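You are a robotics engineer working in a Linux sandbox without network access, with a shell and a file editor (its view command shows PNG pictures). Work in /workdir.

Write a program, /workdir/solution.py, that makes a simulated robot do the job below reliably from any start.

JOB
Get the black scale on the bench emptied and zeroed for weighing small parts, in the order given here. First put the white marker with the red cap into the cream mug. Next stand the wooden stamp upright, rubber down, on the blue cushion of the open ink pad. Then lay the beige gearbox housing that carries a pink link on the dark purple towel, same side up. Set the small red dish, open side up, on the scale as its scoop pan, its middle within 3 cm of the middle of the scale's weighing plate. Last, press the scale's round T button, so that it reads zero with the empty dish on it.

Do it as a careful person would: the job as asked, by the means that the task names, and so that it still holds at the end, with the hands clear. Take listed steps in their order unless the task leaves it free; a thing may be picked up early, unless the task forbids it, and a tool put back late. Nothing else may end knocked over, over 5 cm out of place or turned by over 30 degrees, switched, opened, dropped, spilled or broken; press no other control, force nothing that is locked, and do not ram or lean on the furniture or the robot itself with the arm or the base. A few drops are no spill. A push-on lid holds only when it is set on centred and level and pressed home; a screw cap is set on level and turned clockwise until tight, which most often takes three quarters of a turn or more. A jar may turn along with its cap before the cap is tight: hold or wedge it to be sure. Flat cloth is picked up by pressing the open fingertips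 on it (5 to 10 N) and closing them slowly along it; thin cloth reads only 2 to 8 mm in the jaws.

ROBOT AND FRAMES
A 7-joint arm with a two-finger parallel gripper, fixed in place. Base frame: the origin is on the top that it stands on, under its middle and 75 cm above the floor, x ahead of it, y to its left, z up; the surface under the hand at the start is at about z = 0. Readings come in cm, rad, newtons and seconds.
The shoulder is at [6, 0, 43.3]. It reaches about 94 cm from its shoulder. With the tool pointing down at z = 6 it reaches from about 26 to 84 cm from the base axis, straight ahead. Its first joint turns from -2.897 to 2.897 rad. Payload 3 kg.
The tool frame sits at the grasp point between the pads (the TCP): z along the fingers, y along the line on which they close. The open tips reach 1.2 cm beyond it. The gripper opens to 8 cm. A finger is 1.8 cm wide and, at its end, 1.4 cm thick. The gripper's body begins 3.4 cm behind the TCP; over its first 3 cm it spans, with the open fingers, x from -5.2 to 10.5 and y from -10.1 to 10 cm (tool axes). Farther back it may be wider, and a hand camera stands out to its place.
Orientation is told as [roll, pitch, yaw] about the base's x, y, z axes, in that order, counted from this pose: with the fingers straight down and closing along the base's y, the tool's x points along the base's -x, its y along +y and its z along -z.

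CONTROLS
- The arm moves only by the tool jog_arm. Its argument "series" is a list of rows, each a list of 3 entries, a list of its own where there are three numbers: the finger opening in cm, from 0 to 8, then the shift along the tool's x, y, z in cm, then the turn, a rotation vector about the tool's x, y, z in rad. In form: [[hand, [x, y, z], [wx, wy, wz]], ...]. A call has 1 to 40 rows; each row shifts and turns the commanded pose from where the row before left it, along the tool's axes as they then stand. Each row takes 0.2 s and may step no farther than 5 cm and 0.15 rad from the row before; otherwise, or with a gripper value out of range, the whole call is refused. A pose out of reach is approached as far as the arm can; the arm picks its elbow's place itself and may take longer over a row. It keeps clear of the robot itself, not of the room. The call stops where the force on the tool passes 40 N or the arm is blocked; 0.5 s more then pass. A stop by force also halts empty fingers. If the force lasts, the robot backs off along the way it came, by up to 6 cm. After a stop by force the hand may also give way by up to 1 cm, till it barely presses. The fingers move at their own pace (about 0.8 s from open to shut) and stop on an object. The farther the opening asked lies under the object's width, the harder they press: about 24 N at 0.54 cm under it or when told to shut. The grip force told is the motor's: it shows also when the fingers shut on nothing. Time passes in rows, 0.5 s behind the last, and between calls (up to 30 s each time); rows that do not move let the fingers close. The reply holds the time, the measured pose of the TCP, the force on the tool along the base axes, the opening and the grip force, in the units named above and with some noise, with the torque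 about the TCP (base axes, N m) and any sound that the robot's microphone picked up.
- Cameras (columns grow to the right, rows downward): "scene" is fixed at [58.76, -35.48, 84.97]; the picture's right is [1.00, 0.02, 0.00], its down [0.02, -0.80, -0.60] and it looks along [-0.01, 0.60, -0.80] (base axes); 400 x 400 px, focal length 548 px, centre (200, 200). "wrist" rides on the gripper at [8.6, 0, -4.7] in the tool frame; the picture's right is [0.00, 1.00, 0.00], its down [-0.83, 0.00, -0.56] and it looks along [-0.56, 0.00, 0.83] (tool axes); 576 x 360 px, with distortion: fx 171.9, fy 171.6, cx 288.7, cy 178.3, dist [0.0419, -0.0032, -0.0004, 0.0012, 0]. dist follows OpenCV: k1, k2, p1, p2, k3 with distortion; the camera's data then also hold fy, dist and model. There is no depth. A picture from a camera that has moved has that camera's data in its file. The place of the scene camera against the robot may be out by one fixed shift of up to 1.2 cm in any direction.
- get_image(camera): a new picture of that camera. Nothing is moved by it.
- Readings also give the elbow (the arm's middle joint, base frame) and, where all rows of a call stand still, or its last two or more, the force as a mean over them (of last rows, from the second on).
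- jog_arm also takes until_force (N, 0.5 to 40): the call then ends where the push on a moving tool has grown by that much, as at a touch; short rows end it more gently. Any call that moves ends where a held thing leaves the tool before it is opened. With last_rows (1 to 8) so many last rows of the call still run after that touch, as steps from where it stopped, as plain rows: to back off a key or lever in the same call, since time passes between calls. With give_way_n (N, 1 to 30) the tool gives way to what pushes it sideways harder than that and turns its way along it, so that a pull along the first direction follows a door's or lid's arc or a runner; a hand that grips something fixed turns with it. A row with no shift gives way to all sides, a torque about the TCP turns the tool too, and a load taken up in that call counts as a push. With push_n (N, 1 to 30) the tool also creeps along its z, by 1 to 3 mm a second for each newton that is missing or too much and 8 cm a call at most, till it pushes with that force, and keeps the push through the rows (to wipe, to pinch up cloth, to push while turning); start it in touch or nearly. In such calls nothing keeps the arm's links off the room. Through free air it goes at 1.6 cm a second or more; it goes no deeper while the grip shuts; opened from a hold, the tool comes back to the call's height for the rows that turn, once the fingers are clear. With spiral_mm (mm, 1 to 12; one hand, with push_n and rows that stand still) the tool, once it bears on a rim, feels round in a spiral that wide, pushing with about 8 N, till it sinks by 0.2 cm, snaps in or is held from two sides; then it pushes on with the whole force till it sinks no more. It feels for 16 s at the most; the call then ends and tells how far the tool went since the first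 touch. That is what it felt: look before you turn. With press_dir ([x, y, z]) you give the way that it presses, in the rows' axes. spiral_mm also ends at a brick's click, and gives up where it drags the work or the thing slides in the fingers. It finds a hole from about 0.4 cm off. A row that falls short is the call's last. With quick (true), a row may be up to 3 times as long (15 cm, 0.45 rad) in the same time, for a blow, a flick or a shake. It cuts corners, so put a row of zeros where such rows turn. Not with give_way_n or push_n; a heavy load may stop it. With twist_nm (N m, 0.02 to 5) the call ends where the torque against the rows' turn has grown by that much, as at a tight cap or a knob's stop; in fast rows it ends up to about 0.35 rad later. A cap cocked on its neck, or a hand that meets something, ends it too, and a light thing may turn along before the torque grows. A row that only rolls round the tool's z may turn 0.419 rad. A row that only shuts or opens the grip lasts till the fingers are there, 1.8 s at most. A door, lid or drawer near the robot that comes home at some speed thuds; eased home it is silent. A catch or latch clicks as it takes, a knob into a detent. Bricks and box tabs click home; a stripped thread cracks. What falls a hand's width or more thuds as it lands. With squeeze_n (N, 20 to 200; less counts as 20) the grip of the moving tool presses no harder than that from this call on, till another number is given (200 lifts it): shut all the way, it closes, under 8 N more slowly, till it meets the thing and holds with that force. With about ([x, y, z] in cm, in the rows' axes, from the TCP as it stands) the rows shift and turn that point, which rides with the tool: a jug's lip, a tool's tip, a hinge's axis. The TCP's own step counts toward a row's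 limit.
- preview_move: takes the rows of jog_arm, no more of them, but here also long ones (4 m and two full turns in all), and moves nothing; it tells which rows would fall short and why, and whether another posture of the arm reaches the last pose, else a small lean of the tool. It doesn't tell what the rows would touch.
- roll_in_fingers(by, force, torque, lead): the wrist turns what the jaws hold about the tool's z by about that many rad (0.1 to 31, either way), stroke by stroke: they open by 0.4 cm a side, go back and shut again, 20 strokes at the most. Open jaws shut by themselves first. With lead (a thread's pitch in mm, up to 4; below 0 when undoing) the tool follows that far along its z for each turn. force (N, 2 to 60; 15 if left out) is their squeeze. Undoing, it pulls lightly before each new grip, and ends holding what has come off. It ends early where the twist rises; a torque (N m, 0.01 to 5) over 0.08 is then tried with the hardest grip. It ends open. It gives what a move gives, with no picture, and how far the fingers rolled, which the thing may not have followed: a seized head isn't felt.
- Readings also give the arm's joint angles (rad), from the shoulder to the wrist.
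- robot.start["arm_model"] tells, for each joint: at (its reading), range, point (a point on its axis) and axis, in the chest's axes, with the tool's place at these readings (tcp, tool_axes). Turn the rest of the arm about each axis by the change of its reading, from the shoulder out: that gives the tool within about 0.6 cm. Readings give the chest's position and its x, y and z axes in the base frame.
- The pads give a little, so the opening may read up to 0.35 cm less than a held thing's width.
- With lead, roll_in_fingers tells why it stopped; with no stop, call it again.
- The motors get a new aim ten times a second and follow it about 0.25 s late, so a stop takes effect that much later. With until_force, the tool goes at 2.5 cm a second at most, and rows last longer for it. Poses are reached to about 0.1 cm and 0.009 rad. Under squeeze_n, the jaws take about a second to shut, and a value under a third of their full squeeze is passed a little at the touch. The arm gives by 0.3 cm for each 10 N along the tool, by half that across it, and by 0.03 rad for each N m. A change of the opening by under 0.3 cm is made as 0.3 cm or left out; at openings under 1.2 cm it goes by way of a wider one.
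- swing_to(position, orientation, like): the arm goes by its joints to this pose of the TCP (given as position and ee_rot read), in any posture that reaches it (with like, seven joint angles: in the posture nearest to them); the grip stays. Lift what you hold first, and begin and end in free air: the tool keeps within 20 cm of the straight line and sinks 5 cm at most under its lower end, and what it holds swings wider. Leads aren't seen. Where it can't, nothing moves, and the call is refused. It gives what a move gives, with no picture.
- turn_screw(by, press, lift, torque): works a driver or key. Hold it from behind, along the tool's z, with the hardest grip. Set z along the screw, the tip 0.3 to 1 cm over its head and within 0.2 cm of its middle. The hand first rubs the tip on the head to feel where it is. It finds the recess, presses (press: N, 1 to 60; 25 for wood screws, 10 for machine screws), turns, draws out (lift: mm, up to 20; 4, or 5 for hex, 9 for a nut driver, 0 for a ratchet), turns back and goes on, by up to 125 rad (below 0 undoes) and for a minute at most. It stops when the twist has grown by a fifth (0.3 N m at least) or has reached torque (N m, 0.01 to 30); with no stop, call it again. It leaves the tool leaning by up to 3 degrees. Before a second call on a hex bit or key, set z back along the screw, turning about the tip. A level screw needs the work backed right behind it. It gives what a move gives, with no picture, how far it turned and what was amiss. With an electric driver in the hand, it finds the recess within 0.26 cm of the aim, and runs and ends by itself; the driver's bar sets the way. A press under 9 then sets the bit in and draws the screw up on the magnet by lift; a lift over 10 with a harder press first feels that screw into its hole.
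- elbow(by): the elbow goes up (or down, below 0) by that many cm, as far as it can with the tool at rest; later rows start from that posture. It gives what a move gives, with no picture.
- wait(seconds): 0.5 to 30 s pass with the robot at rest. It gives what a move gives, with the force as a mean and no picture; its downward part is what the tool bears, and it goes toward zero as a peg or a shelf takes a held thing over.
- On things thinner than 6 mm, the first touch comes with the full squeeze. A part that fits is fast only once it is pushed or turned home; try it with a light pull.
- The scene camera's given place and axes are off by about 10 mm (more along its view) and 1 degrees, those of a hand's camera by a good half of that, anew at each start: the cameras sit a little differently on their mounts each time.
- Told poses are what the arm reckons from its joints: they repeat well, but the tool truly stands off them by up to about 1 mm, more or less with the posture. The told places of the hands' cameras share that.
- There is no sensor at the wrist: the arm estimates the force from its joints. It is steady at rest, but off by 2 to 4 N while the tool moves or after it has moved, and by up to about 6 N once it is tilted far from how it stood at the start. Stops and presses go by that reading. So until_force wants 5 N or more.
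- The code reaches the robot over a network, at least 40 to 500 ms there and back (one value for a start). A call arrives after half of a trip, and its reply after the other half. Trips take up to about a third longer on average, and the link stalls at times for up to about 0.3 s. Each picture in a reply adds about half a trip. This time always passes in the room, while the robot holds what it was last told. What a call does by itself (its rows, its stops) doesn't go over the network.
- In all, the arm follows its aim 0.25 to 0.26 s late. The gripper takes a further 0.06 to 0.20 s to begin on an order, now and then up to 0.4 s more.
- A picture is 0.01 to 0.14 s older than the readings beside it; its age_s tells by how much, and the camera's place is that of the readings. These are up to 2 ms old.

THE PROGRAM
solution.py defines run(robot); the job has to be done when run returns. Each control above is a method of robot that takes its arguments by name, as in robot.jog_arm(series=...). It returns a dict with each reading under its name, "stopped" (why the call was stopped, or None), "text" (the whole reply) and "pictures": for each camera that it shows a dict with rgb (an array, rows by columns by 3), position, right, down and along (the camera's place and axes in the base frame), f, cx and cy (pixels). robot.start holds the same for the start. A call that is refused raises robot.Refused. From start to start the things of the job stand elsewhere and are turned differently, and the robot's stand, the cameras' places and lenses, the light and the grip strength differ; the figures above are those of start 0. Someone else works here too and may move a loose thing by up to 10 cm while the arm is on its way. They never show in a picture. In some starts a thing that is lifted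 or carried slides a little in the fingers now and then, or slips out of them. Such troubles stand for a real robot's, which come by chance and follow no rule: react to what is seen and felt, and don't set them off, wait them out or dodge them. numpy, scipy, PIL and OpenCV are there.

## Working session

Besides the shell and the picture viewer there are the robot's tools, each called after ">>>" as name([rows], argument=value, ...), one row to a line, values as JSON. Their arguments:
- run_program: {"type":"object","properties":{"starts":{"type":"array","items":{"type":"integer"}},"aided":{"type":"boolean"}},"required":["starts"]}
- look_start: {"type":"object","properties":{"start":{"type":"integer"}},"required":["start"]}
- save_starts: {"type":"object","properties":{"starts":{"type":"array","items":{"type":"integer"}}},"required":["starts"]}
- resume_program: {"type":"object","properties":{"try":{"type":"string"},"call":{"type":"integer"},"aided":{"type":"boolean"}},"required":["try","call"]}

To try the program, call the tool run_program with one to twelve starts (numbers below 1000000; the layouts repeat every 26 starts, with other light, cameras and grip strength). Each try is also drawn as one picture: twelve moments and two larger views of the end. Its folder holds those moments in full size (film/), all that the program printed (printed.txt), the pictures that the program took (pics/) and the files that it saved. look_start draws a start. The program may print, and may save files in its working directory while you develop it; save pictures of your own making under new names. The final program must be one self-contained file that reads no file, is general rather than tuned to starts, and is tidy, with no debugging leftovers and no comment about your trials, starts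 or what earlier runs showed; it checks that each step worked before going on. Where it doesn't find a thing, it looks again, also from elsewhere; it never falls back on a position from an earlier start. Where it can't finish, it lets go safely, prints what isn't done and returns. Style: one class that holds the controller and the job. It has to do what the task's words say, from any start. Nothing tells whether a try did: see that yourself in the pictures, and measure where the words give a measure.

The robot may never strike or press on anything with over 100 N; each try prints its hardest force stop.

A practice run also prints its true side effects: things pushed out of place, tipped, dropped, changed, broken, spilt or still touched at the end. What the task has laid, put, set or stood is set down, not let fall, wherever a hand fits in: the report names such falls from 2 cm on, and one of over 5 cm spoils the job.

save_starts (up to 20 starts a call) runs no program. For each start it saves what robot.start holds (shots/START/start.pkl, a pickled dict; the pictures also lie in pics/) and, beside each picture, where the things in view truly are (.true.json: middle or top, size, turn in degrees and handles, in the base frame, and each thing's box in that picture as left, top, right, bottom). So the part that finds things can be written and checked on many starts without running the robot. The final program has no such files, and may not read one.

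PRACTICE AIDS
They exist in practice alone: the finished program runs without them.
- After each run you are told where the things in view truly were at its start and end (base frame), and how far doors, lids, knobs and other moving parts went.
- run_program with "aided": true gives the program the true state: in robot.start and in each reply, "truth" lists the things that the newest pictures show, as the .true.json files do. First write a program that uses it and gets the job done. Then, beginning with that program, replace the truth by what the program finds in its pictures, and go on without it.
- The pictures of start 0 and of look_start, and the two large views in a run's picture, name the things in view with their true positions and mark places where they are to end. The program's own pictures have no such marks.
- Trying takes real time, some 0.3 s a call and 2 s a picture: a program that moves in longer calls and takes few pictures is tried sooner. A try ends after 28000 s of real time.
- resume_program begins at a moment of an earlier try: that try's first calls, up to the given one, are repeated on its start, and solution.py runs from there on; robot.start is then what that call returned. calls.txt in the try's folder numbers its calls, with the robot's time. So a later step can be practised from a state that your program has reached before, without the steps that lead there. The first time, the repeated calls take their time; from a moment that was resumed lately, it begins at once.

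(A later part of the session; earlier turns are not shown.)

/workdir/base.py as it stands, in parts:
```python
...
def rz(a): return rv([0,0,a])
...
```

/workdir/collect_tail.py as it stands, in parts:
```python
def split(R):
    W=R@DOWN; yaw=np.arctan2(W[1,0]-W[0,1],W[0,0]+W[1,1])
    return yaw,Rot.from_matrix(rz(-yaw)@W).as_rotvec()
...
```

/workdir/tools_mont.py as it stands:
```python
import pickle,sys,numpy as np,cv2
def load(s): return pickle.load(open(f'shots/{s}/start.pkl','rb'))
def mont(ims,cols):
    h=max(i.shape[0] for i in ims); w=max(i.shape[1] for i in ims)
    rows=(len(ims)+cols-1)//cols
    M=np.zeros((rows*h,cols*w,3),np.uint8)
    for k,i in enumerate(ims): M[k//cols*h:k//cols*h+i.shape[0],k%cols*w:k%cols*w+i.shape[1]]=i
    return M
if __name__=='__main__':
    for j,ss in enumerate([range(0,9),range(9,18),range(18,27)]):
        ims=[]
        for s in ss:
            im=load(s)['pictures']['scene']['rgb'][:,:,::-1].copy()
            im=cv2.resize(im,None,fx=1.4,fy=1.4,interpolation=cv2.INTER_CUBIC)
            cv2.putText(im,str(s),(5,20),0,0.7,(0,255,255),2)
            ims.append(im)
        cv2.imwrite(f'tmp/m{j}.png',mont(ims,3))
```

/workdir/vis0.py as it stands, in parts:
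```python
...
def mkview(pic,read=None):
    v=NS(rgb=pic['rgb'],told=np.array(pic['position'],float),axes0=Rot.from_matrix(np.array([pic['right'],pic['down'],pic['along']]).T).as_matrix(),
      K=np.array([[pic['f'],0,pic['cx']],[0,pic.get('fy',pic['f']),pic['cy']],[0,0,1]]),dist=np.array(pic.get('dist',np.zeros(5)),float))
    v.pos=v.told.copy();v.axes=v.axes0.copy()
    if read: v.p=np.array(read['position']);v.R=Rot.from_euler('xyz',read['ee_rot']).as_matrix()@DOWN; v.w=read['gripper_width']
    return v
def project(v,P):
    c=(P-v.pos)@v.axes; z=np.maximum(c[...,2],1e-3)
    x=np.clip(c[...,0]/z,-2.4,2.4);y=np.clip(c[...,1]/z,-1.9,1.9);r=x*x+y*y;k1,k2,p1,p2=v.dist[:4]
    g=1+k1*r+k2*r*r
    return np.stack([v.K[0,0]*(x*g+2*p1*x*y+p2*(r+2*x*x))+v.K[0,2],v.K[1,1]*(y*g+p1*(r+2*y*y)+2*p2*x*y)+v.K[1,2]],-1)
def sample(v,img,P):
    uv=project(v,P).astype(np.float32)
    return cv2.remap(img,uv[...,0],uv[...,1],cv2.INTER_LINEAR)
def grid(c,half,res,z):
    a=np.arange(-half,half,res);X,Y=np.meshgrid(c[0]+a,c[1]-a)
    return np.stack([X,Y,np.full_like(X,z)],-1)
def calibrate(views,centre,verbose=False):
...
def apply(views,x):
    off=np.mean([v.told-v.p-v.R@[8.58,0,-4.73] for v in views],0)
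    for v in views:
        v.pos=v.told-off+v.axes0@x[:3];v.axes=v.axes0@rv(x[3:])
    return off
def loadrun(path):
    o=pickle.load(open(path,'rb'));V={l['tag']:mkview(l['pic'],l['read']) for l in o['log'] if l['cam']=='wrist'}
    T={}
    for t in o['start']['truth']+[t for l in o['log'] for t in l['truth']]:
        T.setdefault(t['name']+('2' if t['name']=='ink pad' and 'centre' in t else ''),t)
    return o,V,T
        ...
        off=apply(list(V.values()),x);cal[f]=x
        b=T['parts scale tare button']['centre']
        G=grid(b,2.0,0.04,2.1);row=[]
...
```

View /workdir/tmp/a.png

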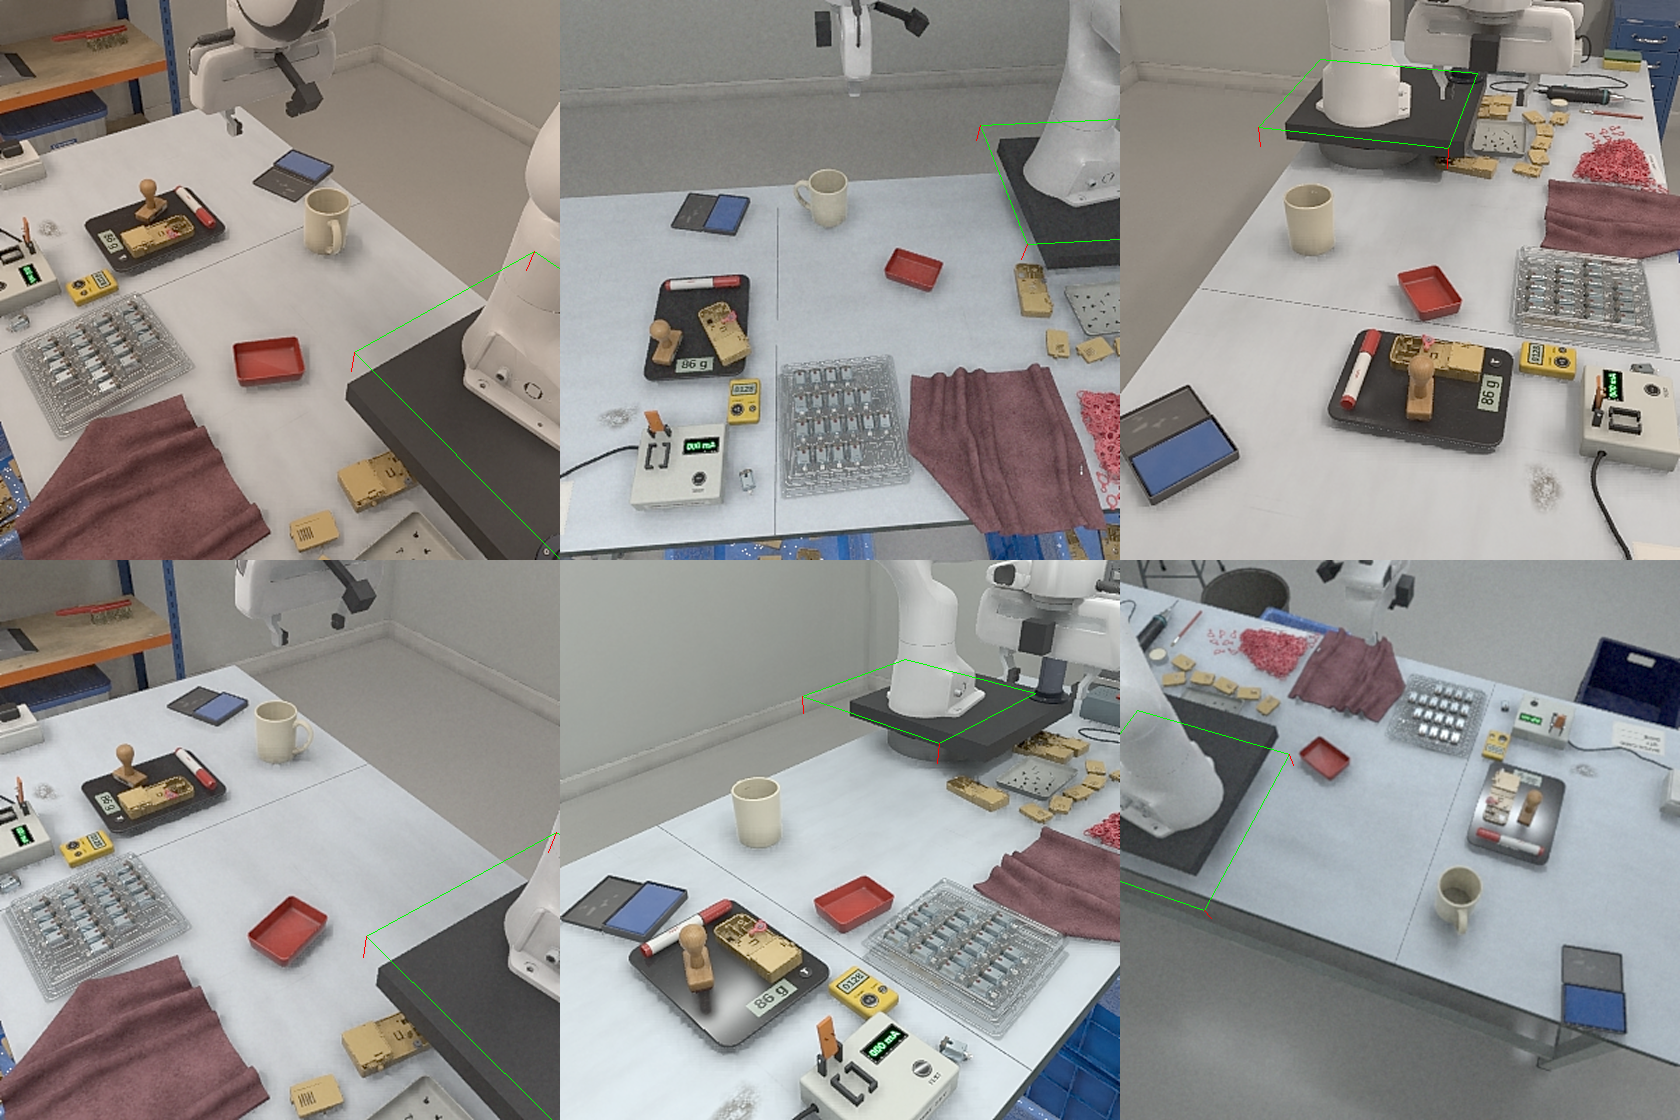

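```bash
cd /workdir; sed -i "s|b=T\['parts scale tare button'\]\['centre'\]|b=np.array(c)+rz(np.radians(T['parts scale pan']['yaw']))@[5.5,-10.4,0]|" vis0.py && python3 vis0.py && cat > col.py <<'E'
from vis0 import *
from tools_mont import mont
np.set_printoptions(precision=2,suppress=True,linewidth=200)
cal=pickle.load(open('tmp/cal.pkl','rb'))
def bench(v):
    G=grid([60,0],90,1.0,0).reshape(-1,3); r=np.hypot(G[:,0],G[:,1]);G=G[(r>25)&(r<90)&(G[:,0]>0)]
    uv=project(v,G).round().astype(int);h,w=v.rgb.shape[:2]
    ok=(uv[:,0]>=0)&(uv[:,0]<w)&(uv[:,1]>=0)&(uv[:,1]<(220 if w>500 else h))
    ok&=np.linalg.norm(G-v.pos,axis=1)<2*v.pos[2]
    c=v.rgb[uv[ok,1],uv[ok,0]].astype(float);l=c.min(1)
    lo,hi=np.percentile(l,[65,93]);return np.median(c[(l>=lo)&(l<=hi)],0)
def feats(rgb,b):
    n=cv2.GaussianBlur(rgb.astype(np.float32),(0,0),0.6)/b.astype(np.float32)
    return n
if __name__=='__main__':
  S={}
  for f in sorted(cal):
    o,V,T=loadrun(f);apply(list(V.values()),cal[f])
    print(f[9:16],[bench(V[k]).astype(int).tolist() for k in('s0','s3','pad','mug','towel')],bench(mkview(o['start']['pictures']['scene'])))
    def loc(n,pts):
        t=T[n];return np.array(t.get('centre',t.get('top')))+np.array(pts)@rz(np.radians(t.get('yaw',0))).T
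    def box(x0,x1,y0,y1,z): return np.stack(np.meshgrid(np.linspace(x0,x1,12),np.linspace(y0,y1,8),[z]),-1).reshape(-1,3)
    ang=np.linspace(0,6.28,60)
    sets={'cap':(loc('marker pen',box(3,6.2,-.5,.5,0.2)),'s0 s1 s2 s3'),'barrel':(loc('marker pen',box(-5,1.5,-.4,.4,0.2)),'s1 s2 s3'),
     'knob':(loc('rubber stamp',box(-.9,.9,-.9,.9,2.2)),'s0 s1 s2 s3'),'sbase':(loc('rubber stamp',box(-2.7,2.7,-1.1,1.1,-2.6)),'s0 s1 s2 s3'),
     'housing':(loc('housing with a loose link',box(-2.2,2.2,-5.4,5.4,0.5)),'s1 s2 s3'),'dish':(loc('reject dish',box(-4.3,4.3,-2.8,2.8,0.5)),'dish'),
     'blue':(loc('ink pad',box(-4.3,4.3,-2.3,2.3,0)),'pad'),'towel':(loc('microfibre towel',box(-8,4,-8,8,0)),'towel'),
     'mug':(np.array(T['mug']['centre'])+np.c_[2.5*np.cos(ang),2.5*np.sin(ang),np.linspace(-3,4,60)],'mug mug2'),
     'counter':(loc('parts scale pan',box(6.6,10.4,-20.5,-14,0)),'s1 s2 s3'),'testbox':(loc('parts scale pan',box(-3,5,-31,-27,2)),'s1 s2 s3'),
     'scale':(loc('parts scale pan',box(-7.5,7.5,7.8,8.6,0)),'s1 s2 s3')}
    for n,(P,tags) in sets.items():
        for k in tags.split():
            v=V[k];c=sample(v,feats(v.rgb,bench(v)),P[None])[0];c=c[c.sum(1)>0]
            if len(c): S.setdefault(n,[]).append(c)
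  for n,L in S.items():
    out=[]
    for c in L:
        R,G,B=c.T;mx=c.max(1);ch=mx-c.min(1);h=np.degrees(np.arctan2(np.sqrt(3)*(G-B),2*R-G-B))
        out.append([np.percentile(x,[10,50,90]) for x in(h,ch/mx,mx)])
    out=np.array(out)
    print('%8s'%n,'hue',out[:,0,1].min().round(),out[:,0,1].max().round(),'(%.0f %.0f)'%(np.median(out[:,0,0]),np.median(out[:,0,2])),'| sat',out[:,1,1].min().round(2),out[:,1,1].max().round(2),'(%.2f %.2f)'%(np.median(out[:,1,0]),np.median(out[:,1,2])),'| val',out[:,2,1].min().round(2),out[:,2,1].max().round(2),'(%.2f %.2f)'%(np.median(out[:,2,0]),np.median(out[:,2,2])))
E
python3 col.py
```

```text
005_start1/ 237 178 med 0.027 [0.27 0.28 0.61] [-0.07  0.44 -0.71] sd [0.04 0.06 0.17]
005_start12 119 83 med 0.052 [ 0.24  0.3  -0.54] [-0.8   0.45 -0.21] sd [0.03 0.07 0.13]
005_start15 115 87 med 0.041 [-0.36 -0.03  0.45] [ 0.1   0.52 -0.13] sd [0.04 0.07 0.14]
005_start16 219 159 med 0.041 [ 0.09 -0.03  0.12] [0.14 0.03 0.24] sd [0.02 0.04 0.1 ]
005_start17 235 177 med 0.031 [0.5  0.64 1.27] [ 0.56 -0.19 -0.  ] sd [0.03 0.06 0.11]
005_start2/ 200 168 med 0.041 [ 0.13 -0.24 -0.29] [-0.09 -0.04  0.86] sd [0.04 0.04 0.15]
005_start21 218 162 med 0.031 [ 0.3  -0.21 -0.33] [ 0.12 -0.31  0.24] sd [0.05 0.07 0.25]
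005_start25 140 94 med 0.056 [ 0.47 -0.2  -0.23] [-0.09 -0.58  0.56] sd [0.04 0.06 0.14]
005_start3/ 255 169 med 0.044 [ 0.39 -0.3   0.74] [-0.27 -0.01  0.34] sd [0.06 0.07 0.21]
005_start4/ 182 119 med 0.058 [ 0.37  0.35 -1.19] [-0.21  0.55 -0.71] sd [0.05 0.08 0.24]
005_start6/ 213 140 med 0.047 [ 0.31 -0.07 -0.44] [0.34 0.08 0.59] sd [0.04 0.05 0.15]
005_start8/ 223 175 med 0.031 [ 0.22 -0.08  0.46] [0.35 0.72 0.12] sd [0.04 0.05 0.14]
start1/ [[153, 159, 156], [170, 176, 171], [173, 180, 179], [139, 144, 142], [137, 142, 142]] [177. 177. 171.]
start12 [[174, 175, 181], [202, 202, 207], [195, 196, 204], [174, 175, 182], [152, 148, 154]] [164. 165. 168.]
start15 [[170, 168, 170], [172, 171, 172], [167, 166, 169], [191, 190, 192], [157, 154, 157]] [167. 165. 166.]
start16 [[167, 172, 172], [176, 182, 181], [166, 170, 170], [172, 177, 177], [154, 158, 159]] [190. 194. 194.]
start17 [[149, 165, 174], [155, 171, 181], [130, 144, 152], [144, 159, 168], [134, 147, 156]] [150. 149. 149.]
start2/ [[182, 198, 205], [179, 195, 203], [187, 202, 209], [163, 177, 183], [163, 171, 167]] [185. 180. 172.]
start21 [[175, 178, 179], [180, 183, 184], [142, 144, 146], [184, 186, 189], [150, 147, 142]] [180. 177. 172.]
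start25 [[194, 200, 200], [186, 191, 191], [175, 180, 182], [187, 193, 195], [148, 151, 153]] [177. 176. 173.]
start3/ [[163, 166, 167], [188, 192, 193], [172, 174, 176], [185, 189, 191], [154, 157, 159]] [153. 160. 161.]
start4/ [[187, 191, 198], [194, 198, 206], [189, 192, 201], [195, 200, 210], [158, 161, 169]] [196. 201. 206.]
start6/ [[161, 161, 158], [153, 154, 151], [157, 156, 154], [158, 158, 156], [148, 147, 145]] [134. 142. 143.]
start8/ [[171, 172, 176], [168, 169, 173], [149, 150, 154], [164, 165, 170], [140, 136, 135]] [149. 162. 172.]
     cap hue 2.0 3.0 (2 3) | sat 0.61 0.7 (0.57 0.72) | val 0.69 0.88 (0.68 0.85)
  barrel hue 28.0 36.0 (17 36) | sat 0.08 0.11 (0.09 0.16) | val 0.91 1.15 (0.99 1.13)
    knob hue 28.0 30.0 (28 30) | sat 0.53 0.57 (0.49 0.58) | val 0.68 0.92 (0.67 0.93)
   sbase hue 28.0 29.0 (27 29) | sat 0.46 0.58 (0.48 0.58) | val 0.54 0.84 (0.47 0.85)
 housing hue 34.0 38.0 (32 37) | sat 0.35 0.52 (0.31 0.54) | val 0.77 1.02 (0.48 1.15)
    dish hue 3.0 4.0 (3 4) | sat 0.55 0.71 (0.57 0.85) | val 0.58 0.74 (0.40 0.77)
    blue hue -140.0 -139.0 (-140 -138) | sat 0.62 0.65 (0.60 0.66) | val 0.61 0.7 (0.64 0.67)
   towel hue -9.0 -1.0 (-4 -1) | sat 0.35 0.39 (0.37 0.40) | val 0.55 0.59 (0.45 0.65)
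     mug hue 39.0 42.0 (38 43) | sat 0.24 0.36 (0.21 0.36) | val 0.41 0.67 (0.32 0.81)
 counter hue 42.0 44.0 (41 59) | sat 0.3 0.58 (0.13 0.63) | val 0.8 1.12 (0.59 1.12)
 testbox hue 40.0 46.0 (21 45) | sat 0.09 0.12 (0.10 0.59) | val 1.0 1.2 (0.56 1.11)
   scale hue -41.0 21.0 (-13 36) | sat 0.01 0.17 (0.04 0.21) | val 0.14 0.72 (0.14 0.37)
```

View /workdir/tmp/a.png

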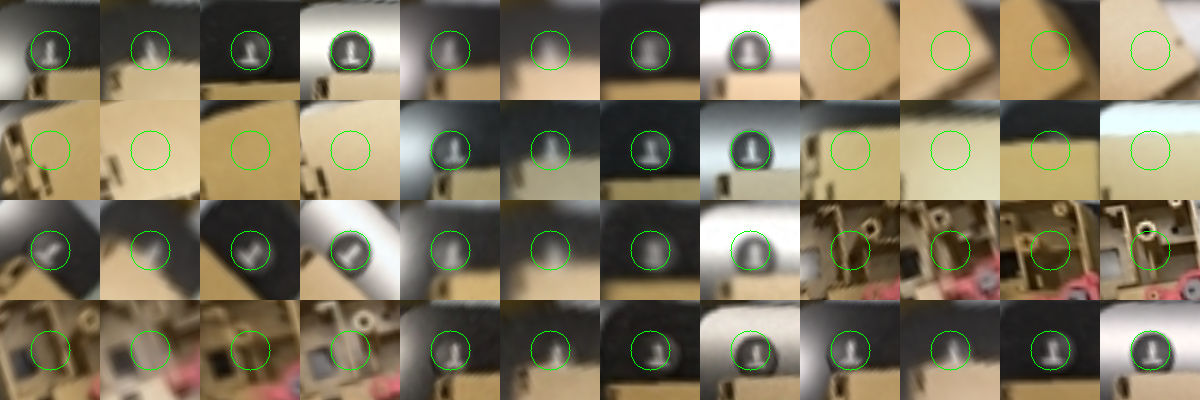

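```bash
cd /workdir
python3 - <<'E'
from vis0 import *
from tools_mont import mont
o,V,T=loadrun('runs/004_start0/out.pkl')
x=calibrate([V[k] for k in('a','b','c','d','top')],[77,22.7],True);print(apply(list(V.values()),x))
def plane(v,c,ex,ey,hx,hy,k,step=1):
    a,b=np.meshgrid(np.arange(-hx,hx,1/k),np.arange(hy,-hy,-1/k))
    im=sample(v,v.rgb[:,:,::-1].copy(),np.array(c)+a[...,None]*np.array(ex)+b[...,None]*np.array(ey))
    im=np.clip(255*(im/255.)**0.75,0,255).astype(np.uint8);g=im.copy()
    for x in range(-int(hx),int(hx)+1,step): cv2.line(g,(int((x+hx)*k),0),(int((x+hx)*k),2000),(0,255,0) if x else(0,0,255),1)
    for y in range(-int(hy),int(hy)+1,step): cv2.line(g,(0,int((hy-y)*k)),(2000,int((hy-y)*k)),(0,255,0) if y else(0,0,255),1)
    return cv2.addWeighted(im,.7,g,.3,0)
A=plane(V['top'],[77,24.5,1.8],[-1,0,0],[0,-1,0],10,12,25)
B=plane(V['top'],[72.8,25.4,4.0],[-1,0,0],[0,-1,0],4,7.5,40)
v=V['side'];d=np.array([80.7,23.7,5.8])-v.pos;ex=np.cross(d,[0,0,1]);ex/=np.linalg.norm(ex);print(d)
C=plane(v,[80.7,23.7,5.8],ex,[0,0,1],4,6,50)
D=plane(V['top'],[77,16.2,2.7],[0,1,0],[-1,0,0],2,7.5,40)
cv2.imwrite('tmp/a.png',np.hstack([A,B,C,D]))
E
```

```text
579 423 med 0.035 [-0.5568184   0.28882051 -0.09567886] [ 0.24829157  0.07457495 -0.09984597] sd [0.01912411 0.02699058 0.03063441]
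[-0.15974227  0.100332    0.09551505]
[13.32456994 14.91629238 -8.18747785]
```

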